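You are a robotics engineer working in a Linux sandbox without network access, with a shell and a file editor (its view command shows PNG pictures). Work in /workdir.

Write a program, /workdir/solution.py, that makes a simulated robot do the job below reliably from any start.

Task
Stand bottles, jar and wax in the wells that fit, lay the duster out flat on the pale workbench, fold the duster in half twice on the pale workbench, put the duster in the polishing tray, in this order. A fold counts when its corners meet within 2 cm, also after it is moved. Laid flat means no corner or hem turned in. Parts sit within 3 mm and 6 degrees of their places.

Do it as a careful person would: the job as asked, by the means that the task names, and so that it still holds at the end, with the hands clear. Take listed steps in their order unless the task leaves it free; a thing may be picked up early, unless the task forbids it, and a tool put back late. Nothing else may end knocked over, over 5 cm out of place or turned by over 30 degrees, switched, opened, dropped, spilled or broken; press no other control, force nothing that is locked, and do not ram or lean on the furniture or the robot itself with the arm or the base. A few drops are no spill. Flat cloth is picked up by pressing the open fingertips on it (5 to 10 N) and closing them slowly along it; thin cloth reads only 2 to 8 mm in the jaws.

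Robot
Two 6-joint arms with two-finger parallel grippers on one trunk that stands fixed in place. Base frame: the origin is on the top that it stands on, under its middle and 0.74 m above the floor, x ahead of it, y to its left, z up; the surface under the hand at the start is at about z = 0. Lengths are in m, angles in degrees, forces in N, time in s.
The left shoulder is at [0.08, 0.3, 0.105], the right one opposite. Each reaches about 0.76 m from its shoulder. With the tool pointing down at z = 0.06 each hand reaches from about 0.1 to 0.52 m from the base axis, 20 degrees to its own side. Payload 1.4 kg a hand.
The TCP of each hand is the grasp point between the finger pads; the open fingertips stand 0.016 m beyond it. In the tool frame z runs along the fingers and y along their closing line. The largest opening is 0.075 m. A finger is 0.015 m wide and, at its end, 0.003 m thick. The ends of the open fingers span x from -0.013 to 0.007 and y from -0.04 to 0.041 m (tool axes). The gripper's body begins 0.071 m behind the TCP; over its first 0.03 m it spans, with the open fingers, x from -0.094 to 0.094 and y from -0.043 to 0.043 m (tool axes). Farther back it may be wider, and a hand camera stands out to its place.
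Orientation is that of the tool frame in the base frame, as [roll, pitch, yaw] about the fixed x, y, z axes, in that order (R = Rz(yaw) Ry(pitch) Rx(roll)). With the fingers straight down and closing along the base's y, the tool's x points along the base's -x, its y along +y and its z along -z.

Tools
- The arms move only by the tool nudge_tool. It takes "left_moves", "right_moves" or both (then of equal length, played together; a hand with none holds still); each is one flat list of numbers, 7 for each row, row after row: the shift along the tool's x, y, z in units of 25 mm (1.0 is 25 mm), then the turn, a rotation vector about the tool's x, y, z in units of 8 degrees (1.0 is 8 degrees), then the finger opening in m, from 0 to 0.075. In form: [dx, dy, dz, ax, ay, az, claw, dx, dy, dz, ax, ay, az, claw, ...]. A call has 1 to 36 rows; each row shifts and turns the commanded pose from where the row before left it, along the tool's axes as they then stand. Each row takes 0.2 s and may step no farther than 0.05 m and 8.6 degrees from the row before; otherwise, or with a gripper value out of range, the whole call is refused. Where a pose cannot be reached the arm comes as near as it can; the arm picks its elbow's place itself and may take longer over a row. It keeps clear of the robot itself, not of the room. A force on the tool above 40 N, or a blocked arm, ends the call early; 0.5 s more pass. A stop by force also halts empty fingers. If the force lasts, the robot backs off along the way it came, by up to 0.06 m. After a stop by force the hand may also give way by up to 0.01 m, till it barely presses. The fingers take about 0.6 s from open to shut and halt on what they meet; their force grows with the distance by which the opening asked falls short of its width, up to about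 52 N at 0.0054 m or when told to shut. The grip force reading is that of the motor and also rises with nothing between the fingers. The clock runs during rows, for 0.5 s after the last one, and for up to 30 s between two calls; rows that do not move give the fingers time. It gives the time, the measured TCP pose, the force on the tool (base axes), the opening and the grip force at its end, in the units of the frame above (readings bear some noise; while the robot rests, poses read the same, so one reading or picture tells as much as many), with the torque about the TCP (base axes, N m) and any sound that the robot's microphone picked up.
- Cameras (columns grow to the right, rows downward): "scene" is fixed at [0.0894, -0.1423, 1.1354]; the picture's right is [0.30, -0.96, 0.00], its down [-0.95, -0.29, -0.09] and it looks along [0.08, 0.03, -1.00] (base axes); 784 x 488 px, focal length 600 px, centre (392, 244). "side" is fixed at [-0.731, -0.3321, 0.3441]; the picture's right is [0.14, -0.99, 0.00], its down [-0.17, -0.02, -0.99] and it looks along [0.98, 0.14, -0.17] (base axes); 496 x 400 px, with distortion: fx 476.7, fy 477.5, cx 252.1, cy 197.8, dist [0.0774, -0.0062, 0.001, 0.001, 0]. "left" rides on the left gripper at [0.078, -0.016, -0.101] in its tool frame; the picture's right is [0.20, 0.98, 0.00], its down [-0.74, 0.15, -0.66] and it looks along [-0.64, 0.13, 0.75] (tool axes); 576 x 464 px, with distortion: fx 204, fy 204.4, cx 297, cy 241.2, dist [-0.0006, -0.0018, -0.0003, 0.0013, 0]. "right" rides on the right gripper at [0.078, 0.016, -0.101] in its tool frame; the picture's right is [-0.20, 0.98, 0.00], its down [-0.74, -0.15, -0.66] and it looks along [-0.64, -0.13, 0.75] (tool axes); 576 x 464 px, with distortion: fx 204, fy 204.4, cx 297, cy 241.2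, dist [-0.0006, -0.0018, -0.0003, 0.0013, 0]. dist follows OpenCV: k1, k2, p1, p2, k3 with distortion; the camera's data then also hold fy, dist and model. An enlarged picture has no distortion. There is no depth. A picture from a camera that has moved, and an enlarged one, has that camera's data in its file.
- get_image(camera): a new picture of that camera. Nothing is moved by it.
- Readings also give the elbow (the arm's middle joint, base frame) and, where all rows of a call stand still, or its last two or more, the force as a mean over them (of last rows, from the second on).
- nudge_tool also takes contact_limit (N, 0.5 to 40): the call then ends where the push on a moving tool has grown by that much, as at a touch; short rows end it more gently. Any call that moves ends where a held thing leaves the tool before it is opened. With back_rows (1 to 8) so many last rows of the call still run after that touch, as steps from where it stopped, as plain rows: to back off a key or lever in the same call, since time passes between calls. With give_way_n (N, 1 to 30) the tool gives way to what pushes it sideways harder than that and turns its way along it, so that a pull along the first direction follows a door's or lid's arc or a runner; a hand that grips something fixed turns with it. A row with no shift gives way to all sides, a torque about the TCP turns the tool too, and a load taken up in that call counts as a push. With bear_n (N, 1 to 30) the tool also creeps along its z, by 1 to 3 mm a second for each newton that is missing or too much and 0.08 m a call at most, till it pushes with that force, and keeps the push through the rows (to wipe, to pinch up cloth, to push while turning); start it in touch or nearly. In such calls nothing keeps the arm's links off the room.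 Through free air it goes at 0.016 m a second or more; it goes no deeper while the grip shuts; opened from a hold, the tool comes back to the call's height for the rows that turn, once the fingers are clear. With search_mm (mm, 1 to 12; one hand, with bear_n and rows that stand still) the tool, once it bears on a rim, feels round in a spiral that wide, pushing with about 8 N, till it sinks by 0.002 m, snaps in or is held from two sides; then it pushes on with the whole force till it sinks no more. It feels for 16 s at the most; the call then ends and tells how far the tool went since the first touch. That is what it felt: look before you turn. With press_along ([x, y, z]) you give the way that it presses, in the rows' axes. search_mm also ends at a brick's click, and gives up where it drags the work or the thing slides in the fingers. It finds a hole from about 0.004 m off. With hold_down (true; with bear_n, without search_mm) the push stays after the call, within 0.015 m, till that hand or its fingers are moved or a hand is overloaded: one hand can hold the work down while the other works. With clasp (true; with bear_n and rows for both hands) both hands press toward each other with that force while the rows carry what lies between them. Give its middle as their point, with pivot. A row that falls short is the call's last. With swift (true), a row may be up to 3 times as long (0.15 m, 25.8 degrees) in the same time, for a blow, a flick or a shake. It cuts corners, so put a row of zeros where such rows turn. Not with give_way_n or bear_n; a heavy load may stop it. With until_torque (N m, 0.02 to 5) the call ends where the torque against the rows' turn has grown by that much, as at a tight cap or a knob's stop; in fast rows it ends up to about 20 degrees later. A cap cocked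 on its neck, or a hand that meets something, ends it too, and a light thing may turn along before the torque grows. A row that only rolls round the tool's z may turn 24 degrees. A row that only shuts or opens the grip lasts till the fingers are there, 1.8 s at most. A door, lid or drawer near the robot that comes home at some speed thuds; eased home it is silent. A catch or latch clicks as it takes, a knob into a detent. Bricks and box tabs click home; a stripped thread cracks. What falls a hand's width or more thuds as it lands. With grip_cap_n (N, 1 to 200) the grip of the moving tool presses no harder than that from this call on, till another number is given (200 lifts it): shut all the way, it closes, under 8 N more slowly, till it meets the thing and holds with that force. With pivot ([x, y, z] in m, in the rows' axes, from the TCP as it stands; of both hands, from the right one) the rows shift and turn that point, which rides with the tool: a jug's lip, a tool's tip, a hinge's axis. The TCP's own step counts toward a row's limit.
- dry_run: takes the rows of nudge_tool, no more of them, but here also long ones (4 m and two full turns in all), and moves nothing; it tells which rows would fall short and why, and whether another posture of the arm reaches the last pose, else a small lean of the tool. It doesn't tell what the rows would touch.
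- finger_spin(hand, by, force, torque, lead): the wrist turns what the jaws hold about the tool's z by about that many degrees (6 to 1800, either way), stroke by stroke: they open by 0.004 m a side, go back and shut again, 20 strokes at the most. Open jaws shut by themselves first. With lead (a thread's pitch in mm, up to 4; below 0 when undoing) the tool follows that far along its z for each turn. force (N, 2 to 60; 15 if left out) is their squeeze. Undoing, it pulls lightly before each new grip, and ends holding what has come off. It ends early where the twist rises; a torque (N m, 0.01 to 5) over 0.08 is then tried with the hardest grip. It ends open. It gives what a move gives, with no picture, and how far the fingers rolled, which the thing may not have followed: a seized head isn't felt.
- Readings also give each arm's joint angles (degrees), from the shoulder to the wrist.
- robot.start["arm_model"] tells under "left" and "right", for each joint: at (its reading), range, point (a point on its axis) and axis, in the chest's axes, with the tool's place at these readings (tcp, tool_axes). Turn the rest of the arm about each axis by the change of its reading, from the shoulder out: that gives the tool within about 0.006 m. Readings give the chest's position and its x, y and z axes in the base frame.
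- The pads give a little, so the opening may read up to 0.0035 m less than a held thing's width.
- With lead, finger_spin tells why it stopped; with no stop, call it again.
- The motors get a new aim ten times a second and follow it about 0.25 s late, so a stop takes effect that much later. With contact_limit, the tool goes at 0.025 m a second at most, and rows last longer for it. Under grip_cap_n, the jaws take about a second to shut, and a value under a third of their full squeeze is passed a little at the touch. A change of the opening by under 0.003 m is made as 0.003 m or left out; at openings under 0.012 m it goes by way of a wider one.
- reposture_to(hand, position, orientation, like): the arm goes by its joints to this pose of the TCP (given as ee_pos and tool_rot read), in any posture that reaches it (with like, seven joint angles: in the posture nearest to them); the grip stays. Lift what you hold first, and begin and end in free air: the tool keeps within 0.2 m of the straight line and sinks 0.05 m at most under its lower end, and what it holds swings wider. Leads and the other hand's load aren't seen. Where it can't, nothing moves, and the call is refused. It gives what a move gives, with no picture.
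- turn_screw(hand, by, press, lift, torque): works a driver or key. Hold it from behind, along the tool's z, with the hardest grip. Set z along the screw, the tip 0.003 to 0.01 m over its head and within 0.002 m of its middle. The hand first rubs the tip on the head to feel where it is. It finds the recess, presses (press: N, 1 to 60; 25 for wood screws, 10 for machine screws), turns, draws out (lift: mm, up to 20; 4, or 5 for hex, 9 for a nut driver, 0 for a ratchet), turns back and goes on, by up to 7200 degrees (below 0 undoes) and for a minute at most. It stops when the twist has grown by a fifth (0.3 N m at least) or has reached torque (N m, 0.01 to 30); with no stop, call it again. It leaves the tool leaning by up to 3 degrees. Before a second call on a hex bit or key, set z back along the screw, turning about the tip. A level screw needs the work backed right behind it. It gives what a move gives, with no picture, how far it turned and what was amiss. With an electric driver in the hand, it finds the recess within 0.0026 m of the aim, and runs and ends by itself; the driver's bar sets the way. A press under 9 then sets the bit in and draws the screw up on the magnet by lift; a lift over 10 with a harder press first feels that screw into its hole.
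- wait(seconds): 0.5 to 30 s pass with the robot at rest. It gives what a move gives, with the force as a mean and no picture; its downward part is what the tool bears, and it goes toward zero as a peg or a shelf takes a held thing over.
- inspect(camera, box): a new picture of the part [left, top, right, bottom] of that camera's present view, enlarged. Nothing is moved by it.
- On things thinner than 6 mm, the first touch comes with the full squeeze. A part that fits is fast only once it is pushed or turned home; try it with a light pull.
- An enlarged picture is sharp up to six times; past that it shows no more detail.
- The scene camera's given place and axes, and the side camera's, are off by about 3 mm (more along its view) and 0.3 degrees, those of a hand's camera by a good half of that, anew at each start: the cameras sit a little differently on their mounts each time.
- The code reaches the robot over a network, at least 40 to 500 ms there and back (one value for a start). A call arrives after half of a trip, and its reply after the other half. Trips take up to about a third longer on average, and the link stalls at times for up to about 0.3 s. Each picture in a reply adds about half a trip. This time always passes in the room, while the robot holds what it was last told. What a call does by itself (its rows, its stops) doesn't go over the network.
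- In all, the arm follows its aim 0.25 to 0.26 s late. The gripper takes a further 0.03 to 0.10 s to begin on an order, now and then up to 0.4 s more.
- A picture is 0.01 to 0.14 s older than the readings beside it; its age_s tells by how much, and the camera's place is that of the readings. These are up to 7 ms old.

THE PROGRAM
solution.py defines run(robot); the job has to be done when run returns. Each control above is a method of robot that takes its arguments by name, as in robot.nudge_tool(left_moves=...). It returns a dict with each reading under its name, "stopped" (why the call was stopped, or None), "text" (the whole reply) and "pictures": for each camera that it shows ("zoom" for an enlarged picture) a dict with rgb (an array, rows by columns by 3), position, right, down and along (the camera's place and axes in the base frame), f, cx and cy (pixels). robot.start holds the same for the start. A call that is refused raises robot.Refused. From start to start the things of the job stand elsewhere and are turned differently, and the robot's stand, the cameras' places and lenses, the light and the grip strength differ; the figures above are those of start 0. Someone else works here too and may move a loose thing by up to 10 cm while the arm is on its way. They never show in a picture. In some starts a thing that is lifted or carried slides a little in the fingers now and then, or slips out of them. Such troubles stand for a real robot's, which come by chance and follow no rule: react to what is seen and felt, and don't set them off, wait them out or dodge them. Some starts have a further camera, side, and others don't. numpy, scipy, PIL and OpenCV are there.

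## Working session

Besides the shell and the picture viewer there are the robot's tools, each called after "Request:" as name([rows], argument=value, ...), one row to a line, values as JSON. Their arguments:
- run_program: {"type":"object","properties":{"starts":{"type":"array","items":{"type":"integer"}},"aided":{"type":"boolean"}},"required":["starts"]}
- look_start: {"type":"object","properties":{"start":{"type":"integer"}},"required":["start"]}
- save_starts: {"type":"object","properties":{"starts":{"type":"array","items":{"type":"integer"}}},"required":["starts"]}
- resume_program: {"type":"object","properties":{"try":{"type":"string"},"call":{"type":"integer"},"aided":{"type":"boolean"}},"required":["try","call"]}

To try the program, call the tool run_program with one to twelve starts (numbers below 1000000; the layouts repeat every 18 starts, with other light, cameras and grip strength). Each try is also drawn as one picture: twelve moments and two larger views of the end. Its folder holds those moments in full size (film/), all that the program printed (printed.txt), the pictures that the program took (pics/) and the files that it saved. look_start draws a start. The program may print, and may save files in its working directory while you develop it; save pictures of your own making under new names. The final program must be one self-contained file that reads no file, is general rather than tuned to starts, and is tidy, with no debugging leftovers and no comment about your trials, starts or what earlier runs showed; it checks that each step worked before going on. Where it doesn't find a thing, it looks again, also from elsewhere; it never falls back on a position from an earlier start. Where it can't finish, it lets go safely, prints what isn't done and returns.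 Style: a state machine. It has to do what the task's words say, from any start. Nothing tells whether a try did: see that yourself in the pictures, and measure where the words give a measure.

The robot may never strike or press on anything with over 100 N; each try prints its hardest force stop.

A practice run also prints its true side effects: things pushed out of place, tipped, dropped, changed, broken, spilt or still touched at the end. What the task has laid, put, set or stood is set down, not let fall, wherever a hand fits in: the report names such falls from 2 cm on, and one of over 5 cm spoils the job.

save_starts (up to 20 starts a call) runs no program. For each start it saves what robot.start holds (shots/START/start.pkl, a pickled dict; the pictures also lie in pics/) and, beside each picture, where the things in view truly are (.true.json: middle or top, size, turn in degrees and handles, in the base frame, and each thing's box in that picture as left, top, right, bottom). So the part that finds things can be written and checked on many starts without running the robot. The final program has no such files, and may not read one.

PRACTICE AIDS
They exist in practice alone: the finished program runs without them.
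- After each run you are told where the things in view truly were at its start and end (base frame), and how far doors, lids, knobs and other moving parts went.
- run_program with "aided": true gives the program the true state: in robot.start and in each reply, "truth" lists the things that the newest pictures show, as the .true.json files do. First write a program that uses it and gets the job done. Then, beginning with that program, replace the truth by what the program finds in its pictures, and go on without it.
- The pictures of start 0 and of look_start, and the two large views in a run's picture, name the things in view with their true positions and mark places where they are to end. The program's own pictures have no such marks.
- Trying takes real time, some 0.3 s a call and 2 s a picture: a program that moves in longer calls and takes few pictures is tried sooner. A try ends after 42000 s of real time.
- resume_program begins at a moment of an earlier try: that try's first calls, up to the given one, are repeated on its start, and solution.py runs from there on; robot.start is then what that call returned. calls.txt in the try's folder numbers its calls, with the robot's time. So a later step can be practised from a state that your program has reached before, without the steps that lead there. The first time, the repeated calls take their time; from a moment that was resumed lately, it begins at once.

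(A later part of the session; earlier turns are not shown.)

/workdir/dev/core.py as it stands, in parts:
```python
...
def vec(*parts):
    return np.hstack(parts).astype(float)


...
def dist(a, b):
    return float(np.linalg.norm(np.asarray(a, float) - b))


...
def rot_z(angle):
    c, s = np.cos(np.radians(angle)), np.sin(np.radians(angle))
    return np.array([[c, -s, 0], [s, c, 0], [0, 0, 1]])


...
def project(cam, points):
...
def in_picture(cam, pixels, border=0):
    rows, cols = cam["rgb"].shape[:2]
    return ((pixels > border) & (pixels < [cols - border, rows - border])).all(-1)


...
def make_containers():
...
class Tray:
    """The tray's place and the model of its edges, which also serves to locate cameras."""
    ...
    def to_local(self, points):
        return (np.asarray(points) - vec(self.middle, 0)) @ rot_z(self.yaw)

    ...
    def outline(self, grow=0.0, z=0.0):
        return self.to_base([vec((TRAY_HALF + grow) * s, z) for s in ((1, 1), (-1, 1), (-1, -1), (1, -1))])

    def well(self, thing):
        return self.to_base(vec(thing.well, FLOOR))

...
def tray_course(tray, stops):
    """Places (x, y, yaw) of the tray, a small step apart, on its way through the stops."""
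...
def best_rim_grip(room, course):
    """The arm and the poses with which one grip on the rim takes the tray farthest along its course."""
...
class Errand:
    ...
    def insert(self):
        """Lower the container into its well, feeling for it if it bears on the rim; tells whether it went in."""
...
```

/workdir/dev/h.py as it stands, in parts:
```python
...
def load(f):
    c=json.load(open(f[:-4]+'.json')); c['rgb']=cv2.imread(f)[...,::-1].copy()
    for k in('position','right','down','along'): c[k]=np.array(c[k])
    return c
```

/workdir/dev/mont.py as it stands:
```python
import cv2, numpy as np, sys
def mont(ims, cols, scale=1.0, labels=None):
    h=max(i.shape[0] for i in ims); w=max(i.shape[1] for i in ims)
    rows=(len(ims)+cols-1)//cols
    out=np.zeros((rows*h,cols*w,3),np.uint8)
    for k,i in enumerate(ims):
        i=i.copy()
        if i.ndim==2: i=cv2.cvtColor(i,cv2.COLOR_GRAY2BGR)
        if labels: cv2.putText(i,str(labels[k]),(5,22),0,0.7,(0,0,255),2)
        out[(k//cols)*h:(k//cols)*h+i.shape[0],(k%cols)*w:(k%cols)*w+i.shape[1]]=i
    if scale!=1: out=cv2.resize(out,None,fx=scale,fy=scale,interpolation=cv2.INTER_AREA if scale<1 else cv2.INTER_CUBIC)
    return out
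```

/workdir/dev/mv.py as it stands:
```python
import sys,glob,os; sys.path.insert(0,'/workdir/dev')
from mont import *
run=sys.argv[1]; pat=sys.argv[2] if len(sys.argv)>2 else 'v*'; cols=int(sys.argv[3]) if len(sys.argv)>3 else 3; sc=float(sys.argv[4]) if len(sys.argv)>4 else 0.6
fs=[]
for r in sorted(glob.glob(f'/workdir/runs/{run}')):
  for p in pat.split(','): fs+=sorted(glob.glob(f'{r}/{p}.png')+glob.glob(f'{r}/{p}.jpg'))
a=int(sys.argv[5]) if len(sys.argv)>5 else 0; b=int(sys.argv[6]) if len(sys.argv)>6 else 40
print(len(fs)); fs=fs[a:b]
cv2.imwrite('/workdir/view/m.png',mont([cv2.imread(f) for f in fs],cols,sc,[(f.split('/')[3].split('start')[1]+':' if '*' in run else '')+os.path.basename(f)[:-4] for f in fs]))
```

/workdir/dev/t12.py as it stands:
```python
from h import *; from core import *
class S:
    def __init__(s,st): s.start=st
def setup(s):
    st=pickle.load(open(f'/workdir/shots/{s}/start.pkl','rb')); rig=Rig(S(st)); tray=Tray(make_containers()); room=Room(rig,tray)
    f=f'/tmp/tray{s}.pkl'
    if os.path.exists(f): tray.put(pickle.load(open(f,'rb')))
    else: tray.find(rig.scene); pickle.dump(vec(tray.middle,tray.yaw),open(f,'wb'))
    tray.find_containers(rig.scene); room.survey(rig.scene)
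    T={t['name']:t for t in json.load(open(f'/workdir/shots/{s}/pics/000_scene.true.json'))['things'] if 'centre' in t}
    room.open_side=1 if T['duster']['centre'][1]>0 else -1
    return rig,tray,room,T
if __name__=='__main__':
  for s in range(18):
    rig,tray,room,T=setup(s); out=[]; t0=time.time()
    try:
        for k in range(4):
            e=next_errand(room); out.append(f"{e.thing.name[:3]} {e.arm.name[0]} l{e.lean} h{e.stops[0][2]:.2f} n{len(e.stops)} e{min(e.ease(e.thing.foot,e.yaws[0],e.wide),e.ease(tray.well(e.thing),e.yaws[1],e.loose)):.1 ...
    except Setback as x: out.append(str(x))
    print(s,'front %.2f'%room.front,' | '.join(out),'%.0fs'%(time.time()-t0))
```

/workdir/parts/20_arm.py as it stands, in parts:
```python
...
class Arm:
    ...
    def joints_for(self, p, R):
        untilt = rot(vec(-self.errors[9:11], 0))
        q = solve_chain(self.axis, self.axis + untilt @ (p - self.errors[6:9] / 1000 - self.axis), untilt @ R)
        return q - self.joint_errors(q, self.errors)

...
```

```bash
cd /workdir && cat parts/30_tray.py
```

```text
# ------------------------------------------------------ the tray and its things

FLOOR, RACK_TOP, RIM_TOP, RACK_FRONT = 0.006, 0.0203, 0.028, 0.08
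TRAY_HALF, TRAY_INNER = np.array([0.12, 0.16]), np.array([0.1132, 0.1532])
FREE_FLOOR = np.array([0.0, -0.036])
TINT_SPREAD = np.array([0.3, 0.12, 0.16])


class Container:
    """A round container, its well in the tray's axes, and the coloured rings by which it is known.

    A ring is (height, inner radius, outer radius, tints against the tray's floor); the first is the top.
    """

    def __init__(self, name, well_x, well_radius, radius, grip_height, rings):
        self.name, self.well, self.well_radius = name, vec(well_x, 0.116), well_radius
        self.radius, self.grip_height, self.rings = radius, grip_height, rings
        self.height, self.foot = rings[0][0], None

    def find(self, cam, layers, tray):
        """Look for the container in and round the tray; tells whether it was seen."""
        grid = Grid(tray.middle - 0.33, tray.middle + 0.33, 0.0015)
        away = np.hypot(*(np.indices((45, 45)) - 22)) * grid.cell
        score = np.exp(-tray.gap(grid.places()) / 0.15)
        for height, inner, outer, tint in self.rings:
            pixels = project(cam, np.dstack([grid.places(), np.full(grid.shape, FLOOR + height)]))
            alike = np.exp(-0.5 * (((sample(layers, pixels) - tint) / TINT_SPREAD) ** 2).sum(-1)) * in_picture(cam, pixels)
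            within, around = (cv2.filter2D(alike, -1, ring / ring.sum()) for ring in
                              ((away >= inner) & (away <= outer), abs(away - outer - 0.005) < 0.002))
            score = score * (np.sqrt(abs(within)) if inner else np.maximum(within - around, 0))
        if score.max() < 0.12:
            return False
        place = grid.place(np.unravel_index(score.argmax(), score.shape))
        level = FLOOR if tray.gap(place) == 0 else 0.0
        top = on_level(vec(place, FLOOR + self.height), cam["position"], level + self.height)
        self.foot = vec(self.fit_top(cam, layers, top)[0], level)
        return True

    def fit_top(self, cam, layers, top):
        """The middle of the circle at which the top's colour ends, and the share of it that shows clearly."""
        rays = np.array([vec(toward(angle), 0) for angle in range(0, 360, 10)])
        radius, offsets = self.rings[0][2], np.arange(-0.004, 0.0041, 0.0004)
        for _ in range(2):
            own = np.median(sample(layers, project(cam, top + 0.5 * radius * rays)), 0)
            seen = sample(layers, project(cam, top + (radius + offsets)[:, None] * rays[:, None]))
            place, size = strongest_steps(np.minimum(np.linalg.norm(seen - own, axis=-1), 0.5), offsets)
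            fit = least_squares(lambda x: rays[:, :2] @ x[:2] + x[2] - 1000 * place, np.zeros(3), loss="cauchy", f_scale=0.4)
            top = top + vec(fit.x[:2], 0) / 1000
        return top[:2], float(((abs(fit.fun) < 1) & (size > 0.04)).mean())


def make_containers():
    return [Container("shellac bottle", -0.085, 0.020, 0.0195, 0.052,
                      [(0.095, 0, 0.0095, (-0.45, -0.22, -0.33)), (0.068, 0.012, 0.018, (-0.89, 0.27, -0.11))]),
            Container("pumice jar", 0.030, 0.025, 0.0245, 0.041, [(0.055, 0, 0.0245, (-0.2, -0.46, -0.7))]),
            Container("wax stick", 0.089, 0.0165, 0.016, 0.052, [(0.075, 0, 0.016, (0.22, -0.01, 0.4))]),
            Container("oil bottle", -0.030, 0.013, 0.0125, 0.046,
                      [(0.080, 0, 0.008, (0.47, -0.24, -0.28)), (0.056, 0.008, 0.012, (-0.6, -0.35, 0.08))])]


def tints(rgb, blur):
    """Log brightness, redness and yellowness, which the light changes only by a constant."""
    r, g, b = np.moveaxis(np.log(cv2.GaussianBlur(rgb.astype(np.float32), (0, 0), blur) + 4), -1, 0)
    return g, r - g, g - b


def edge_layers(rgb, blur):
    """The two images in which the tray's edges are sought: brightness and warmth."""
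    light, red, yellow = tints(rgb, blur)
    return np.dstack([np.exp(light) / 100, 3 * red + 1.5 * yellow])


class Edges:
    """Points on a model's outlines, with normals, the layer that shows them and their sense."""

    def __init__(self):
        self.parts = []

    def add(self, points, normals, layer, sense, visible=True):
        count = len(points)
        rest = [np.broadcast_to(v, count) for v in (layer, sense, visible)]
        self.parts.append((points, np.broadcast_to(normals, points.shape), *rest))

    def arrays(self):
        return [np.concatenate(column) for column in zip(*self.parts)]


def on_level(points, eye, z):
    """Where the sight lines through the points cross the level z."""
    return points + (eye - points) * ((z - points[..., 2]) / (eye[2] - points[..., 2]))[..., None]


def hidden_by(points, eye, foot, radius, height):
    """Which points an upright cylinder hides from the eye."""
    low, run = points[:, :2], (on_level(points, eye, foot[2] + height) - points)[:, :2]
    t = np.clip(((foot[:2] - low) * run).sum(1) / ((run ** 2).sum(1) + 1e-12), 0, 1)
    return np.linalg.norm(low + t[:, None] * run - foot[:2], axis=1) < radius


class Tray:
    """The tray's place and the model of its edges, which also serves to locate cameras."""

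    def __init__(self, containers):
        self.containers = containers
        self.middle, self.yaw = None, 0.0

    def to_base(self, local):
        return np.asarray(local) @ rot_z(self.yaw).T + vec(self.middle, 0)

    def to_local(self, points):
        return (np.asarray(points) - vec(self.middle, 0)) @ rot_z(self.yaw)

    def put(self, place):
        """Note a new place (x, y, yaw); what stands in the tray goes along."""
        things = [(t, self.to_local(t.foot)) for t in self.containers if t.foot is not None]
        self.middle, self.yaw = place[:2], place[2]
        for thing, local in things:
            thing.foot = self.to_base(local)

    def outline(self, grow=0.0, z=0.0):
        return self.to_base([vec((TRAY_HALF + grow) * s, z) for s in ((1, 1), (-1, 1), (-1, -1), (1, -1))])

    def well(self, thing):
        return self.to_base(vec(thing.well, FLOOR))

    def seated(self, thing):
        return dist(thing.foot, self.well(thing)) < 0.003

    def gap(self, places):
        """Level distance of places from the tray's outside."""
        local = (np.asarray(places)[..., :2] - self.middle) @ rot_z(self.yaw)[:2, :2]
        return np.linalg.norm(np.maximum(abs(local) - TRAY_HALF, 0), axis=-1)

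    def find_containers(self, cam):
        """Note where the containers stand; gives those that the picture does not show."""
        layers = np.dstack(tints(cam["rgb"], 0.6))
        floor = self.to_base(patch((-0.1, -0.14), (0.1, 0.07), 15) + FLOOR * UP)
        layers -= np.median(sample(layers, project(cam, floor)), 0)
        return [thing for thing in self.containers if not thing.find(cam, layers, self)]

    def edges(self, eye):
        """The edges that show from the eye: points, normals, layers and senses, in the base frame."""
        eye_local, model = self.to_local(eye), Edges()
        ring = np.array([vec(toward(a), 0) for a in range(0, 360, 10)])

        def over_rim(points):
            return (abs(on_level(points, eye_local, RIM_TOP)[:, :2]) < TRAY_INNER - 0.003).all(1)

        def straight(axis, at, z, ends, count):
            points = np.column_stack([np.full(count, at), np.linspace(*ends, count), np.full(count, z)])
            return points[:, [1, 0, 2]] if axis else points

        for thing in self.containers:
            top, bottom = (vec(thing.well, z) + thing.well_radius * ring for z in (RACK_TOP, FLOOR))
            past = [np.linalg.norm(on_level(p, eye_local, z)[:, :2] - thing.well, axis=1) - thing.well_radius
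                    for p, z in ((top, FLOOR), (bottom, RACK_TOP))]
            model.add(top, ring, 0, np.sign(past[0]), (abs(past[0]) > 0.003) & over_rim(top))
            model.add(bottom, ring, 0, -1, (past[1] < -0.003) & over_rim(bottom))
        front = straight(1, RACK_FRONT, RACK_TOP if eye_local[1] > RACK_FRONT else FLOOR, (-0.1, 0.1), 30)
        model.add(front, [0, -1, 0], 0, 1, over_rim(front))
        for axis, sign in itertools.product((0, 1), (-1, 1)):
            normal, out = sign * np.eye(3)[axis], sign * eye_local[axis]
            if (axis, sign) != (1, -1):
                ends, count = ((-0.1, 0.1), 30) if axis else ((0.09, 0.143), 10)
                z = RACK_TOP if out < TRAY_INNER[axis] else 0.026
                model.add(straight(axis, sign * TRAY_INNER[axis], z, ends, count), normal, 0, 1)
            span = TRAY_HALF[1 - axis] - 0.015
            z = 0.0236 if out < TRAY_HALF[axis] else 0.005
            model.add(straight(axis, sign * (TRAY_HALF[axis] + 0.0004), z, (-span, span), 32), normal, 1, -1)
        points, normals, layers, senses, visible = model.arrays()
        points, normals = self.to_base(points), normals @ rot_z(self.yaw).T
        for thing in self.containers:
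            if thing.foot is not None:
                visible = visible & ~hidden_by(points, eye, thing.foot, thing.radius + 0.005, thing.height + 0.003)
        return points[visible], normals[visible], layers[visible], senses[visible]

    def find(self, cam):
        """Search a whole scene picture for a warm rectangle with a dark rack at one end."""
        grid = Grid([-0.05, -0.55], [0.75, 0.55], 0.004)
        rgb, seen = grid.picture(cam, 0.015)
        light, red, yellow = tints(rgb, 0.8)
        wood = seen & (yellow > np.percentile(yellow[seen], 45))
        warm = np.clip((red - np.median(red[wood])) / 0.1, -0.3, 1) * seen
        rack = np.clip((np.median(light[wood]) - light) / 0.5, 0, 1) * np.clip(warm, 0, 1)
        cells = (np.moveaxis(np.indices((113, 113)), 0, -1) - 56) * grid.cell
        rough = []
        for yaw in range(0, 360, 3):
            local = cells @ rot_z(yaw)[:2, :2]
            inside = (abs(local) < TRAY_HALF).all(-1)
            around = (abs(local) < TRAY_HALF + 0.025).all(-1) & ~inside
            end = inside & (local[..., 1] > RACK_FRONT)
            score = sum(cv2.filter2D(layer.astype(np.float32), -1, (a / a.sum() - b / b.sum()).astype(np.float32))
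                        for layer, a, b in ((warm, inside, around), (rack, end, inside & ~end)))
            rough.append((score.max(), grid.place(np.unravel_index(score.argmax(), score.shape)), yaw))
        fits = []
        while rough:
            self.put(vec(*max(rough, key=lambda r: r[0])[1:]))
            rough = [r for r in rough if abs(wrap(r[2] - self.yaw)) > 25]
            fits.append((self.fit(cam), self.middle, self.yaw))
        agreement, *place = max(fits, key=lambda f: f[0])
        self.put(vec(*place))
        return agreement

    def fit(self, cam, blocked=None, doubt=9):
        """Refine a place that is off by up to doubt mm; gives the share of edges that agree."""
        pixel = cam["f"] / dist(cam["position"], vec(self.middle, 0)) / 1000
        for reach in (doubt, 9, 5, 3, 1.5, 1):
            found = EdgeMatch(cam, self.edges(cam["position"]), max(reach * pixel, 2), blocked)
            if found.count < 40:
                return 0.0
            pivot = vec(self.middle, 0)
            fit = least_squares(lambda x: found.misfit(nudged(cam, vec(x[:2], 0, 0, 0, x[2]), pivot)), np.zeros(3),
                                loss="cauchy", f_scale=max(0.5, reach * pixel / 5))
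            self.put(vec(self.middle - fit.x[:2] / 1000, self.yaw - fit.x[2]))
        return found.agreement(nudged(cam, vec(fit.x[:2], 0, 0, 0, fit.x[2]), pivot), max(1.0, 0.7 * pixel))

    def locate_camera(self, cam, pivot, spread, search):
        """Where a hand camera truly was, from the tray's edges: camera, covariance and agreement."""
        blocked = finger_mask(cam["rgb"])
        results = []
        for change in self.likely_turns(cam, pivot, blocked) if search else [np.zeros(6)]:
            for reach in (8, 5, 3, 2):
                now = nudged(cam, change, pivot)
                found = EdgeMatch(now, self.edges(now["position"]), reach, blocked)
                if found.count < 25:
                    break
                fit = least_squares(lambda x: vec(found.misfit(nudged(cam, x, pivot)), 0.4 * x / spread), change,
                                    loss="cauchy", f_scale=max(0.4, reach / 5))
                change = fit.x
            else:
                now = nudged(cam, change, pivot)
                at_camera = np.eye(6)
                at_camera[:3, 3:] = np.radians(1000) * np.cross(np.eye(3), now["position"] - pivot).T
                covariance = at_camera @ np.linalg.inv(fit.jac.T @ fit.jac) @ at_camera.T * 0.5
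                results.append((now, covariance, found.agreement(now, 0.8)))
        return max(results, key=lambda r: r[2], default=(cam, None, 0.0))

    def likely_turns(self, cam, pivot, blocked):
        """The few turns of a camera that bring the model's edges nearest to the picture's."""
        points, normals, layers, senses = self.edges(cam["position"])
        across = image_normals(cam, points, normals)
        steps = np.arange(-7.5, 7.6, 1.5)
        changes = np.array([vec(0, 0, 0, turn) for turn in itertools.product(steps, repeat=3)])
        pixels = np.array([project(nudged(cam, x, pivot), points) for x in changes])
        image = edge_layers(cam["rgb"], 2.5)
        jump = (sample(image, pixels + 3 * across) - sample(image, pixels - 3 * across))[:, np.arange(len(points)), layers]
        usable = in_picture(cam, pixels, 3) & (sample(blocked, pixels) == 0)
        chosen = []
        for k in np.argsort(-(np.clip(jump * senses, -0.3, 0.3) * usable).sum(1)):
            if all(abs(changes[k] - other).max() > 2 for other in chosen):
                chosen.append(changes[k])
                if len(chosen) == 4:
                    break
        return chosen


def finger_mask(rgb):
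    """The dark grey gripper in the lower part of a hand picture."""
    smooth = cv2.GaussianBlur(rgb.astype(np.float32), (0, 0), 1.5)
    most, least = smooth.max(2), smooth.min(2)
    mask = (most - least < 0.22 * most + 3) & (most < 110)
    mask[:int(0.41 * len(mask))] = False
    return cv2.dilate(mask.astype(np.uint8), np.ones((9, 9), np.uint8))


def image_normals(cam, points, normals):
    """Unit vectors in the picture across level edges, on the side of their normals."""
    pixels = project(cam, points)
    across = (project(cam, points + 1e-4 * np.cross(normals, UP)) - pixels)[:, ::-1] * [1, -1]
    across /= np.linalg.norm(across, axis=1, keepdims=True) + 1e-12
    return across * np.sign(((project(cam, points + 1e-4 * normals) - pixels) * across).sum(1))[:, None]


def strongest_steps(profiles, offsets):
    """Place and size of the steepest rise in each profile, favouring the middle."""
    slope, offsets = profiles[:, 2:] - profiles[:, :-2], offsets[1:-1]
    k = np.clip((slope * np.exp(-0.5 * (offsets / offsets[-1]) ** 2)).argmax(1), 1, len(offsets) - 2)
    before, peak, after = (slope[np.arange(len(k)), k + d] for d in (-1, 0, 1))
    fine = 0.5 * (before - after) / np.minimum(before - 2 * peak + after, -1e-9)
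    return offsets[k] + np.clip(fine, -1, 1) * (offsets[1] - offsets[0]), peak * (peak >= before) * (peak >= after)


class EdgeMatch:
    """A model's edge points paired with the edges found next to them in a picture."""

    def __init__(self, cam, edges, reach, blocked=None):
        pixels = project(cam, edges[0])
        usable = in_picture(cam, pixels, 3) & (True if blocked is None else sample(blocked, pixels) == 0)
        points, normals, layers, senses, pixels = (a[usable] for a in (*edges, pixels))
        across = image_normals(cam, points, normals)
        offsets = np.arange(-reach - 1, reach + 1.01, 0.5)
        profiles = sample(edge_layers(cam["rgb"], max(0.9, reach / 4)), pixels[:, None] + offsets[:, None] * across[:, None])
        place, size = strongest_steps(profiles[np.arange(len(points)), :, layers] * senses[:, None], offsets)
        good = size > 0.012
        self.total, self.count = len(points), good.sum()
        self.points, self.across, self.pixels = points[good], across[good], (pixels + place[:, None] * across)[good]
        self.weight = (np.minimum(size / 0.06, 1) * np.where(layers == 1, 0.5, 1))[good]

    def distances(self, cam):
        return ((project(cam, self.points) - self.pixels) * self.across).sum(1)

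    def misfit(self, cam):
        return self.distances(cam) * self.weight

    def agreement(self, cam, within):
        return float((abs(self.distances(cam)) < within).sum() / self.total)
```

```bash
cd /workdir && for s in 0 1 2 3 4 5 6 7 8 9 10 11; do echo -n "$s: "; grep -h "slid" runs/084_start$s/log.txt | head -2 | tr '\n' ' '; echo; done; sed -n 140,240p runs/084_start0/calls.txt | cut -c1-150 | head -50; grep -A30 "== park_tray" runs/084_start2/log.txt | cut -c1-220 | head -24
```

```text
0: 222   XX Setback('the tray did not get to its place') < slide_tray < park_tray 288   XX Setback('the tray did not get to its place') < slide_tray < park_tray 
1: 179 slid [283,-291] 271 front 0.460 
2: 221   XX Setback('the tray is not to be seen') < find_tray < slide_tray < park_tray 225 slid [282,-295] 271 front 0.565 
3: 158 slid [281,-288] 89 front 0.605 
4: 
5: 215 slid [281,-292] 90 front 0.785 
6: 240 slid [286,-293] 90 front 0.565 
7: 150   XX Setback('the right arm met something on its way') < travel < slide_tray < park_tray 152 slid [284,-288] 93 front 0.785 
8: 238   XX Setback('a pose on the way is out of reach') < play < play < stand_aside < clear_view < tray_from_above < find_tray < slide_tray < park_tray 
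9: 159 slid [277,-293] 89 front 0.570 
10: 199 slid [282,-292] 270 front 0.555 
11: 157 slid [287,-291] 272 front 0.560 
140 273.4 s nudge_tool
141 275.4 s nudge_tool
142 278.2 s nudge_tool
143 278.5 s inspect
144 279.3 s get_image
145 279.8 s inspect
146 285.5 s nudge_tool
147 286.5 s nudge_tool
148 287.6 s nudge_tool
149 288.6 s nudge_tool
150 290.6 s nudge_tool
151 291.8 s nudge_tool
152 298.4 s nudge_tool
153 299.4 s nudge_tool
154 300.4 s nudge_tool
155 301.4 s nudge_tool
156 302.9 s nudge_tool
157 304.1 s nudge_tool
158 305.4 s nudge_tool
159 309.5 s nudge_tool
160 309.8 s inspect
161 310.3 s get_image
162 312.4 s inspect
163 315.2 s nudge_tool
164 319.8 s nudge_tool
165 320.8 s nudge_tool
166 321.8 s nudge_tool
167 322.8 s nudge_tool
168 324.9 s nudge_tool
169 325.9 s nudge_tool
170 326.9 s nudge_tool
171 332.9 s nudge_tool
172 333.2 s inspect
173 338.9 s nudge_tool
174 339.9 s nudge_tool
175 341.9 s nudge_tool
176 342.9 s nudge_tool
177 344.1 s nudge_tool
178 348.6 s nudge_tool
179 348.9 s inspect
180 354.5 s nudge_tool
181 355.5 s nudge_tool
182 356.5 s nudge_tool
183 357.5 s nudge_tool
184 359.7 s nudge_tool
185 360.6 s nudge_tool
186 361.7 s nudge_tool
187 367.7 s nudge_tool
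188 368.0 s inspect
189 373.6 s nudge_tool
169 == park_tray t=319 wall 343 cpu 19
221   XX Setback('the tray is not to be seen') < find_tray < slide_tray < park_tray
221 == park_tray t=410 wall 454 cpu 27
225 slid [282,-295] 271 front 0.565
225 == fetch_duster t=415 wall 463 cpu 29
227 see [[247,500,1],[229,632,1],[359,690,1],[407,646,56]] 0.25 top 0.088 share 0.21 [102,249,73,202] stray 45 whole 1 [133, 220, 223, 142, 186, 85]
227 take [('l', '[320,609]', 49, 10, 'c2:89')]
229    ! stopped in row 2 (left hand): the force on the tool passed its limit at 48 N (the readings are from after the stop); the commanded pose is now the measured one
236   widths [0.0023]
242 == spread_duster t=465 wall 708 cpu 29
244 see [[299,137,1],[274,118,2],[312,116,38],[275,111,9]] 0.21 top 0.043 share 0.20 [140,150,181,169] stray 20 whole 1 [31, 44, 36, 52, 9, 47]
244 take [('l', '[316,283]', -59, 40, 'c0:146'), ('r', '[380,180]', 75, 30, 'c0:91')]
255   widths [0.0021, 0.0021]
256    ! right hand out of reach, approached as far as the arm can: row 24 (row 24: joint 4 at its end (1 is at the shoulder); short by 0.023 m and 4.0 degrees)
256   XX Setback('out of reach') < run < carry < hang < step < spread_duster
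259 == spread_duster t=510 wall 929 cpu 31
262 see [[320,22,1],[330,-59,1],[283,-101,1],[270,-68,1]] 0.22 top 0.073 share 0.20 [90,182,159,225] stray 17 whole 1 [81, 128, 102, 63, 60, 35]
262 take [('l', '[379,30]', -124, 15, 'c0:59'), ('r', '[296,-94]', 55, 30, 'c2:15')]
273   widths [0.0026, 0.0021]
278   inward False span 0.177 turn -34
283 == spread_duster t=573 wall 1185 cpu 32
286 see [[358,110,4],[262,81,46],[222,-26,2],[209,-111,3]] 0.35 top 0.062 share 0.32 [159,303,183,219] stray 37 whole 1 [108, 192, 266, 122, 203, 85]
286 take [('l', '[247,64]', -51, 0, 'c1:22')]
294   widths [0.0034]
```

```bash
cd /workdir && python3 dev/mv.py 084_start0 'v*' 4 0.42 0 200 && ls runs/084_start0/v*.png | sed 's/.*\///' | tr '\n' ' '
```

```text
70
v0001_scene.png v0004_scenez.png v0005_scenez.png v0008_left.png v0011_left.png v0014_left.png v0017_left.png v0020_left.png v0023_left.png v0026_left.png v0029_left.png v0032_left.png v0034_scenez.png v0037_right.png v0040_right.png v0043_right.png v0047_right.png v0050_right.png v0053_right.png v0056_right.png v0059_right.png v0062_right.png v0064_scenez.png v0067_left.png v0080_scenez.png v0087_right.png v0101_scenez.png v0107_left.png v0122_scenez.png v0128_right.png v0143_scenez.png v0144_scene.png v0145_scenez.png v0160_scenez.png v0161_scene.png v0162_scenez.png v0172_scenez.png v0179_scenez.png v0188_scenez.png v0195_scenez.png v0204_scenez.png v0213_scenez.png v0222_scenez.png v0223_scenez.png v0232_scenez.png v0239_scenez.png v0247_scenez.png v0256_scenez.png v0265_scenez.png v0274_scenez.png v0281_scenez.png v0288_scenez.png v0289_scenez.png v0298_scenez.png v0307_scenez.png v0316_scenez.png v0323_scenez.png v0330_scenez.png v0339_scenez.png v0348_scenez.png v0357_scenez.png v0358_scenez.png v0367_scenez.png v0376_scenez.png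 v0385_scenez.png v0394_scenez.png v0403_scenez.png v0412_scenez.png v0421_scenez.png v0430_scenez.png 
```

```bash
cd /workdir && python3 dev/mv.py 084_start0 'v0143*,v0144*,v0145*,v0160*,v0161*,v0162*,v0172*,v0179*,v0188*' 3 0.5; python3 dev/mv.py 084_start0 'v0143*,v0144*,v0145*,v0160*,v0161*,v0162*,v0172*,v0179*,v0188*' 3 0.5
```

```text
9
9
```

View /workdir/view/m.png

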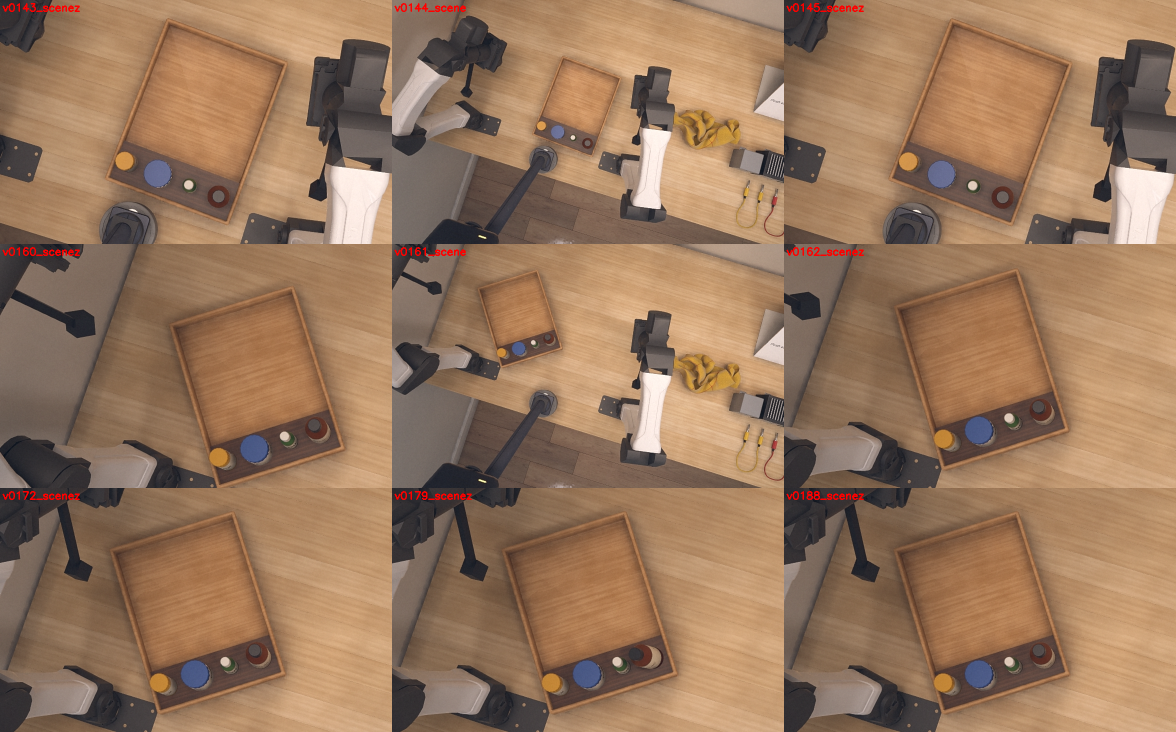

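```bash
cd /workdir && cat > dev/t13.py <<'E'
import sys; sys.path.insert(0,'/workdir/dev')
from w import *
def ck(run,n): return pickle.load(open(f'/workdir/runs/{run}/ck{n:04d}.pkl','rb'))
def pic(run,name):
    c=json.load(open(f'/workdir/runs/{run}/{name}.json')); c={k:(np.array(v) if k in('position','right','down','along') else v) for k,v in c.items()}
    c['rgb']=cv2.imread(f'/workdir/runs/{run}/{name}.png')[...,::-1].copy(); return c
E
cat > /tmp/a.py <<'E'
from t13 import *
job,name,n,tr=ck('084_start0',222)
print(job.tray.middle,job.tray.yaw,[ (k,v) for k,v in tr.items() if 'tray' in k])
room=job.room;tray=job.tray
goal=vec(0.28,0.295,90)
rt=vec(0.29, np.clip(tray.middle[1], -0.08, 0.08))
course=tray_course(tray,[vec(rt,tray.yaw),vec(rt,90),goal])
arm,poses=best_rim_grip(room,course)
print(arm.name,len(poses),len(course),tray.to_local(poses[0][0]),arm.joints_for(*poses[0]).round())
print(np.round(poses[0][1],2))
for a in job.rig.arms: print(a.errors.round(1))
E
cd dev && python3 -W ignore /tmp/a.py 2>&1 | cut -c1-400; PYTHONPATH=/workdir/dev python3 -W ignore /tmp/a.py | cut -c1-500
```

```text
Traceback (most recent call last):
  File "/tmp/a.py", line 1, in <module>
    from t13 import *
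ModuleNotFoundError: No module named 't13'Traceback (most recent call last):
  File "/tmp/a.py", line 1, in <module>
    from t13 import *
  File "/workdir/dev/t13.py", line 2, in <module>
    from w import *
  File "/workdir/dev/w.py", line 2, in <module>
    from h import *
  File "/workdir/dev/h.py", line 3, in <module>
    import numpy as np, cv2
ModuleNotFoundError: No module named 'cv2'
```

```bash
cd /workdir && echo $PYTHONPATH; cat > dev/py <<'E'
#!/bin/bash
PYTHONPATH=/workdir/dev:$PYTHONPATH exec python3 -W ignore "$@"
E
chmod +x dev/py; dev/py /tmp/a.py | cut -c1-500; cat dev/h.py | head -40; cat dev/smoke.py
```

```text
[0.278 0.186] 304.8194427614158 [('polishing tray', {'name': 'polishing tray', 'centre': [0.277, 0.184, 0.014], 'size': [0.24, 0.32, 0.028], 'yaw': 125.0, 'tilt': 0, 'foot_top_z': [0.0, 0.028]})]
left 70 74 [ 0.117 -0.123  0.027] [-57.  16. 106.  56.  17.  90.]
[[ 0.79  0.57 -0.21]
 [ 0.55 -0.82 -0.15]
 [-0.26  0.   -0.97]]
[ 0.1  0.7  0.   0.7 -1.6 -1.7  0.6  1.  -0.7  0.6 -0.7  0.5  1.   0.4 -1.   0.1 -0.1 -0. ]
[ 0.4  0.3  0.3  4.1  0.1 -1.5 17.1 -0.7 -4.1 -0.4 -0.4 -0.2  1.   1.8  0.4 -0.  -0.  -0.1]
"""dev harness: counting wrapper, checkpoints, picture dumps"""
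import sys,pickle,json,glob,os,time; sys.path.insert(0,'/workdir/dev')
import numpy as np, cv2
np.set_printoptions(precision=3,suppress=True,linewidth=170)
class Rec:
    def __init__(s,robot,n=0,save=True):
        s.r=robot; s.n=n; s.start=robot.start; s.Refused=robot.Refused; s.truth={}; s.save=save; s.clock=0; s.readings=None; s.note(robot.start)
    def note(s,rep):
        for t in rep.get('truth') or []:
            if t['name'] not in s.truth or ('centre' in t)==('centre' in s.truth[t['name']]): s.truth[t['name']]=t
        s.clock=rep.get('clock',getattr(s,'clock',0))
    def __getattr__(s,name):
        if name.startswith('__'): raise AttributeError(name)
        def call(**k):
            rep=getattr(s.r,name)(**k); s.n+=1; s.note(rep); s.last=rep
            if s.save and name in('get_image','inspect'):
                c=list(rep['pictures'].values())[0]; f=f"v{s.n:04d}_{k['camera']}{'z' if name=='inspect' else ''}"
                cv2.imwrite(f+'.png',c['rgb'][...,::-1])
                json.dump({**{a:(b.tolist() if hasattr(b,'tolist') else b) for a,b in c.items() if a!='rgb'},'truth':rep.get('truth'),'r':getattr(s,'readings',None)},open(f+'.json','w'))
            if name in('nudge_tool','wait'):
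                odd=[l for l in rep['text'].split('\n') if l.strip() and not l.startswith(('clock','left_','right_','chest','left joints','right joints','stops so far'))]
                if odd: print(f'   !{s.n}',' | '.join(odd)[:330])
            if name in('nudge_tool','wait'): s.readings={a:b for a,b in rep.items() if a.startswith(('left','right'))}
            return rep
        return call
def checkpoint(rig,obj,tag=''):
    rec=rig.robot; rig.robot=None
    pickle.dump((rig,obj,rec.n,rec.truth),open(f'ck{rec.n:04d}.pkl','wb')); rig.robot=rec; print('CK',rec.n,tag,'t=%.0f'%rec.clock)
def restore(robot,run,n):
    rig,obj,n,tr=pickle.load(open(f'/workdir/runs/{run}/ck{n:04d}.pkl','rb')); rig.robot=Rec(robot,n); rig.robot.truth=tr; return rig,obj
def load(f):
    c=json.load(open(f[:-4]+'.json')); c['rgb']=cv2.imread(f)[...,::-1].copy()
    for k in('position','right','down','along'): c[k]=np.array(c[k])
    return c
from w import *
from t12 import setup
from scipy.spatial.transform import Rotation as Ro
class Fake:
    Refused=RuntimeError
    def __init__(s,st):
        s.start=st; s.rep=dict(st); s.pic=st['pictures']['scene']; s.thick=0.0019; s.rows=0
        s.pose={n:(np.array(st[n+'_ee_pos']),Ro.from_euler('xyz',st[n+'_tool_rot'],degrees=True).as_matrix()) for n in('left','right')}
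    def nudge_tool(s,**k):
        s.rep=dict(s.rep,stopped=None,text='',truth=None)
        for n in('left','right'):
            p,R=s.pose[n]
            for r in np.reshape(k.get(n+'_moves',[]),(-1,7)):
                lim=3 if k.get('swift') else 1; s.rows+=1
                assert np.linalg.norm(r[:3])*.025<=.05*lim and np.linalg.norm(r[3:6])*8<=8.6*lim and 0<=r[6]<=.075,r
                p=p+R@r[:3]*.025; R=R@rot(r[3:6]*8); s.rep[n+'_width']=max(r[6],s.thick)
            s.pose[n]=p,R; s.rep[n+'_ee_pos']=p; s.rep[n+'_tool_rot']=Ro.from_matrix(R).as_euler('xyz',degrees=True)
        return s.rep
    def wait(s,**k): return s.rep
    def get_image(s,camera,**k): return {'pictures':{camera:s.start['pictures'][camera] if camera!='scene' else s.pic},'truth':s.pic.get('truth')}
    def inspect(s,**k): return {'pictures':{'zoom':s.pic},'truth':s.pic.get('truth')}
def make(s,parked=True):
    os.makedirs('/tmp/off',exist_ok=True); os.chdir('/tmp/off')
    rig,tray,room,T=setup(s); fake=Fake(rig.robot.start); G.rec=QuietRec(fake,save=False); job=Job(G.rec); job.tray.put(vec(tray.middle,tray.yaw))
    job.tray.find_containers(rig.scene); job.room.survey(rig.scene); job.room.open_side=room.open_side
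    for a in job.rig.arms: a.calibrated=True
    P=job.room.grid.places(); job.room.bare|=(abs(P[...,1])<0.55)&(P[...,0]<job.room.front); job.room.survey(rig.scene)
    if parked:
        for t in job.tray.containers: t.foot=job.tray.well(t)
        job.tray.put(vec(0.28,-0.295*room.open_side,tray.yaw+wrap(90-tray.yaw,180))); job.spreader=Spreader(job.hands)
    return job,fake
if __name__=='__main__':
    install()
    if 'e' in sys.argv[1]:
        job,fake=make(9,False); Container.fit_top=lambda t,c,l,top:(top[:2],1)
        for k in range(4):
            e=next_errand(job.room); fake.thick=2*e.thing.radius; e.run(); e.thing.foot=job.tray.well(e.thing)
    if 'f' in sys.argv[1]:
      for s in range(36):
        job,fake=make(s); t0=time.time(); room=job.room
        try:
            o=search_duster(room); o=outline_in(room,fake.pic,o.rim.min(0)-.05,o.rim.max(0)+.05,level=0.015); job.spreader.toss(o)
            pts=patch((0.1,min(-0.17*room.open_side,0.3*room.open_side)),(0.55,max(-0.17*room.open_side,0.3*room.open_side))); room.clear_view(pts)
            cover=in_picture(fake.pic,project(fake.pic,patch((0.11,-0.17),(0.5,0.22),15))).mean()
            print(s,'ok %.1fs'%(time.time()-t0),[room.hidden(a,a.motor_joints(),pts).mean().round(2) for a in job.rig.arms],cover)
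        except Setback as e: print(s,e)
    if 's' in sys.argv[1]:
        for f in [f for r in('029','037','038','039','040','041') for f in sorted(glob.glob(f'/workdir/runs/{r}_start9/v*scenez.png'))][::2]:
            job,fake=make(9); fake.pic=load(f); t0=time.time(); G.rec.note(fake.pic)
            for a in job.rig.arms: job.room.stand_aside(a,lambda q:-abs(q[0]))
            try: o=outline_in(job.room,fake.pic,(0.05,-0.2),(0.56,0.4)); job.spreader.step(o); print(f[14:],'%.2f'%o.share,'%.1fs'%(time.time()-t0))
            except Setback as e: print(f[14:],e)
```

```bash
cd /workdir && ls runs/084_start7/v01[2-5]*.png runs/084_start2/v0{16,17,18,19,20,21,22}*.png | sed 's/.*start//' | tr '\n' ' '; python3 - <<'E'
import sys,glob,cv2
sys.path.insert(0,'dev')
from mont import *
fs=sorted(glob.glob('runs/084_start7/v01[3-5]*.png'))+sorted(glob.glob('runs/084_start2/v0[12]*.png'))
fs=[f for f in fs if 'start7' in f or 170<int(f.split('/v')[1][:4])<226]
cv2.imwrite('view/m.png',mont([cv2.imread(f) for f in fs],5,0.36,[f[14:-4] for f in fs]))
E
```

```text
2/v0169_scenez.png 2/v0170_scene.png 2/v0171_scenez.png 2/v0172_scene.png 2/v0173_scenez.png 2/v0186_scenez.png 2/v0200_scenez.png 2/v0201_scene.png 2/v0202_scenez.png 2/v0205_left.png 2/v0208_left.png 2/v0211_left.png 2/v0214_right.png 2/v0218_right.png 2/v0221_right.png 2/v0223_scenez.png 2/v0224_scene.png 2/v0225_scenez.png 2/v0226_scene.png 2/v0227_scenez.png 7/v0128_scenez.png 7/v0129_scene.png 7/v0130_scenez.png 7/v0143_scenez.png 7/v0144_scene.png 7/v0145_scenez.png 7/v0148_left.png 7/v0152_scenez.png 7/v0153_scene.png 7/v0154_scenez.png ls: cannot access 'runs/084_start2/v019*.png': No such file or directory
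```

View /workdir/view/m.png

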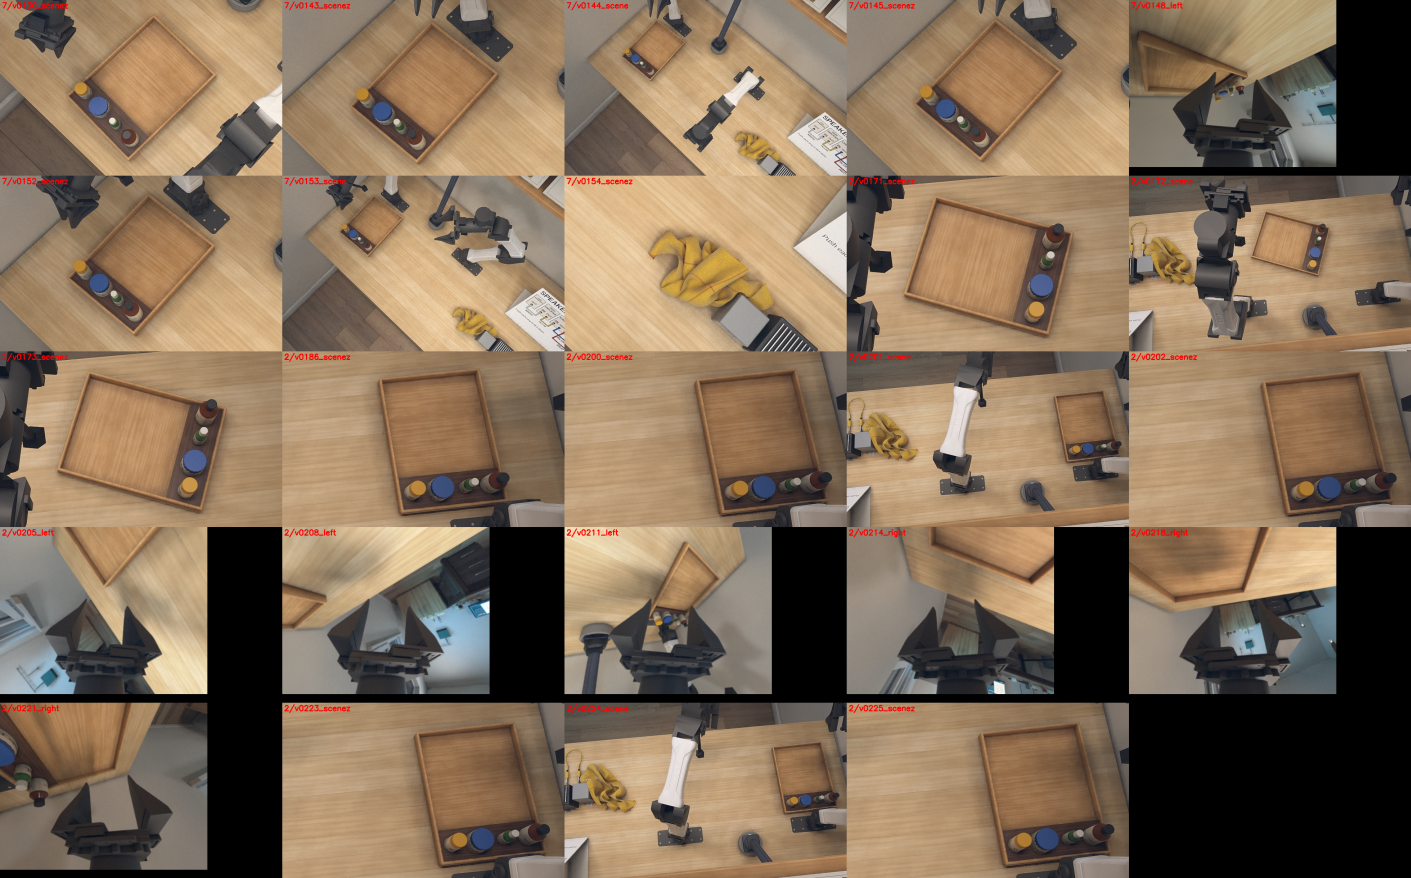

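```bash
cd /workdir && cat > dev/t14.py <<'E'
from t13 import *
def cases():
    for s in range(12):
        for f in sorted(glob.glob(f'/workdir/runs/084_start{s}/v*scenez.png')):
            c=load(f); T={t['name']:t for t in c['truth'] or []}
            if 'polishing tray' not in T or not all(n in T for n in('shellac bottle','pumice jar','wax stick','oil bottle')): continue
            yield s,f,c,T
def true_tray(T):
    tray=Tray(make_containers()); t=T['polishing tray']; tray.middle,tray.yaw=vec(t['centre'][:2]),t['yaw']
    for k in tray.containers: k.foot=vec(T[k.name]['centre'][:2],FLOOR)
    return tray
if __name__=='__main__':
    rows={}
    for s,f,c,T in cases():
        tray=true_tray(T); seated=sum(dist(k.foot,tray.well(k))<0.004 for k in tray.containers)
        if not in_picture(c,project(c,tray.outline())).all(): continue
        true=vec(tray.middle,tray.yaw); tray.put(true+[0.006,-0.005,2]); a=tray.fit(c,None,20)
        rows.setdefault(s,[]).append((seated,'%d:%.2f/%.0f,%.1f'%(seated,a,1000*dist(tray.middle,true[:2]),tray.yaw-true[2])))
    for s in rows: print(s,' '.join(r[1] for r in rows[s][:2]+[r for r in rows[s] if r[0]==4][:9]))
E
dev/py dev/t14.py
```

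```text
Traceback (most recent call last):
  File "/workdir/dev/t14.py", line 15, in <module>
    tray=true_tray(T); seated=sum(dist(k.foot,tray.well(k))<0.004 for k in tray.containers)
  File "/workdir/dev/t14.py", line 9, in true_tray
    tray=Tray(make_containers()); t=T['polishing tray']; tray.middle,tray.yaw=vec(t['centre'][:2]),t['yaw']
                                                                                  ~^^^^^^^^^^
KeyError: 'centre'
```

```bash
cd /workdir && sed -i "s/T={t\['name'\]:t for t in c\['truth'\] or \[\]}/T={t['name']:t for t in c['truth'] or [] if 'centre' in t}/" dev/t14.py && dev/py dev/t14.py
```

```text
0 0:0.66/2,0.2 0:0.72/2,0.1 4:0.70/2,-0.2 4:0.64/2,-0.2 4:0.52/2,-0.0 4:0.49/2,-0.0 4:0.48/2,-0.1 4:0.52/2,-0.1 4:0.52/2,-0.0 4:0.51/2,-0.0 4:0.51/2,-0.0
1 0:0.78/7,0.2 0:0.74/7,0.2 4:0.69/7,0.1 4:0.67/7,0.2 4:0.70/7,-0.3
2 0:0.65/6,0.4 0:0.68/6,0.3 4:0.48/6,0.2 4:0.48/6,0.3 4:0.70/7,0.4 4:0.54/6,0.3 4:0.49/6,0.3 4:0.51/6,0.3 4:0.53/5,0.5 4:0.46/5,-0.1 4:0.47/5,-0.1
3 0:0.84/3,-0.1 0:0.78/3,-0.1 4:0.76/4,-0.1 4:0.77/4,-0.1 4:0.89/5,-0.2
4 0:0.75/9,0.5 0:0.75/9,0.5
5 0:0.78/1,0.2 0:0.81/1,0.2 4:0.64/1,0.2 4:0.69/1,0.2 4:0.41/2,0.0
6 0:0.62/2,-0.4 0:0.63/2,-0.4 4:0.52/2,-0.3 4:0.68/2,-0.4 4:0.54/2,-0.3 4:0.65/2,-0.4 4:0.55/2,-0.3 4:0.60/2,-0.5
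7 0:0.74/9,0.4 0:0.76/9,0.4 4:0.64/9,-0.3 4:0.66/9,-0.3 4:0.47/8,-0.1 4:0.50/8,-0.1 4:0.48/8,-0.1
8 0:0.62/4,0.5 0:0.64/4,0.5 4:0.46/4,-0.4 4:0.49/3,-0.3 4:0.56/3,-0.3 4:0.55/3,-0.3 4:0.49/4,-0.3 4:0.51/3,-0.3 4:0.46/3,-0.3
9 0:0.85/4,-0.4 0:0.83/4,-0.3 4:0.78/4,-0.3 4:0.78/4,-0.3 4:0.66/4,0.2 4:0.86/4,0.2 4:0.88/4,0.2 4:0.64/4,0.1 4:0.63/4,0.3 4:0.64/4,0.1 4:0.65/4,0.3
10 0:0.66/3,-0.3 0:0.66/3,-0.3 4:0.61/4,-0.4 4:0.60/4,-0.4 4:0.58/3,0.2
11 0:0.69/5,-0.1 0:0.70/5,-0.1 4:0.47/5,0.0 4:0.53/5,-0.0 4:0.79/4,-0.0 4:0.52/4,0.0 4:0.73/4,-0.4
```

```bash
cd /workdir && cat > /tmp/a.py <<'E'
from t14 import *
r=np.random.default_rng(0); out=[]
for k,(s,f,c,T) in enumerate(cases()):
    tray=true_tray(T)
    if not in_picture(c,project(c,tray.outline())).all() or k%3: continue
    true=vec(tray.middle,tray.yaw)
    for d in ([0.03,0,0],[0,0.035,0],[0.02,0.02,10],[0,0,12],[0,0,180],[0.06,0.0,0]):
        tray.put(true+vec(rot_z(true[2])[:2,:2]@d[:2],d[2])); a=tray.fit(c,None,20)
        if dist(tray.middle,true[:2])>0.013 or abs(tray.yaw-true[2])>1.5: out.append((a,s,d))
out.sort(reverse=True); print(len(out)); print([(round(a,2),s,d) for a,s,d in out if d[2]!=180][:14]); print([(round(a,2),s) for a,s,d in out if d[2]==180][:14])
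E
dev/py /tmp/a.py
```

```text
281
[(0.62, 3, [0.03, 0, 0]), (0.59, 9, [0.03, 0, 0]), (0.58, 5, [0.03, 0, 0]), (0.57, 5, [0.03, 0, 0]), (0.56, 9, [0.06, 0.0, 0]), (0.56, 9, [0.03, 0, 0]), (0.55, 9, [0.03, 0, 0]), (0.54, 9, [0.03, 0, 0]), (0.53, 9, [0.03, 0, 0]), (0.53, 9, [0.03, 0, 0]), (0.53, 9, [0.06, 0.0, 0]), (0.52, 9, [0.06, 0.0, 0]), (0.52, 9, [0.03, 0, 0]), (0.51, 9, [0.06, 0.0, 0])]
[(0.67, 9), (0.65, 0), (0.65, 9), (0.64, 9), (0.63, 0), (0.62, 0), (0.61, 0), (0.61, 0), (0.61, 0), (0.61, 0), (0.61, 0), (0.61, 1), (0.6, 0), (0.6, 0)]
```

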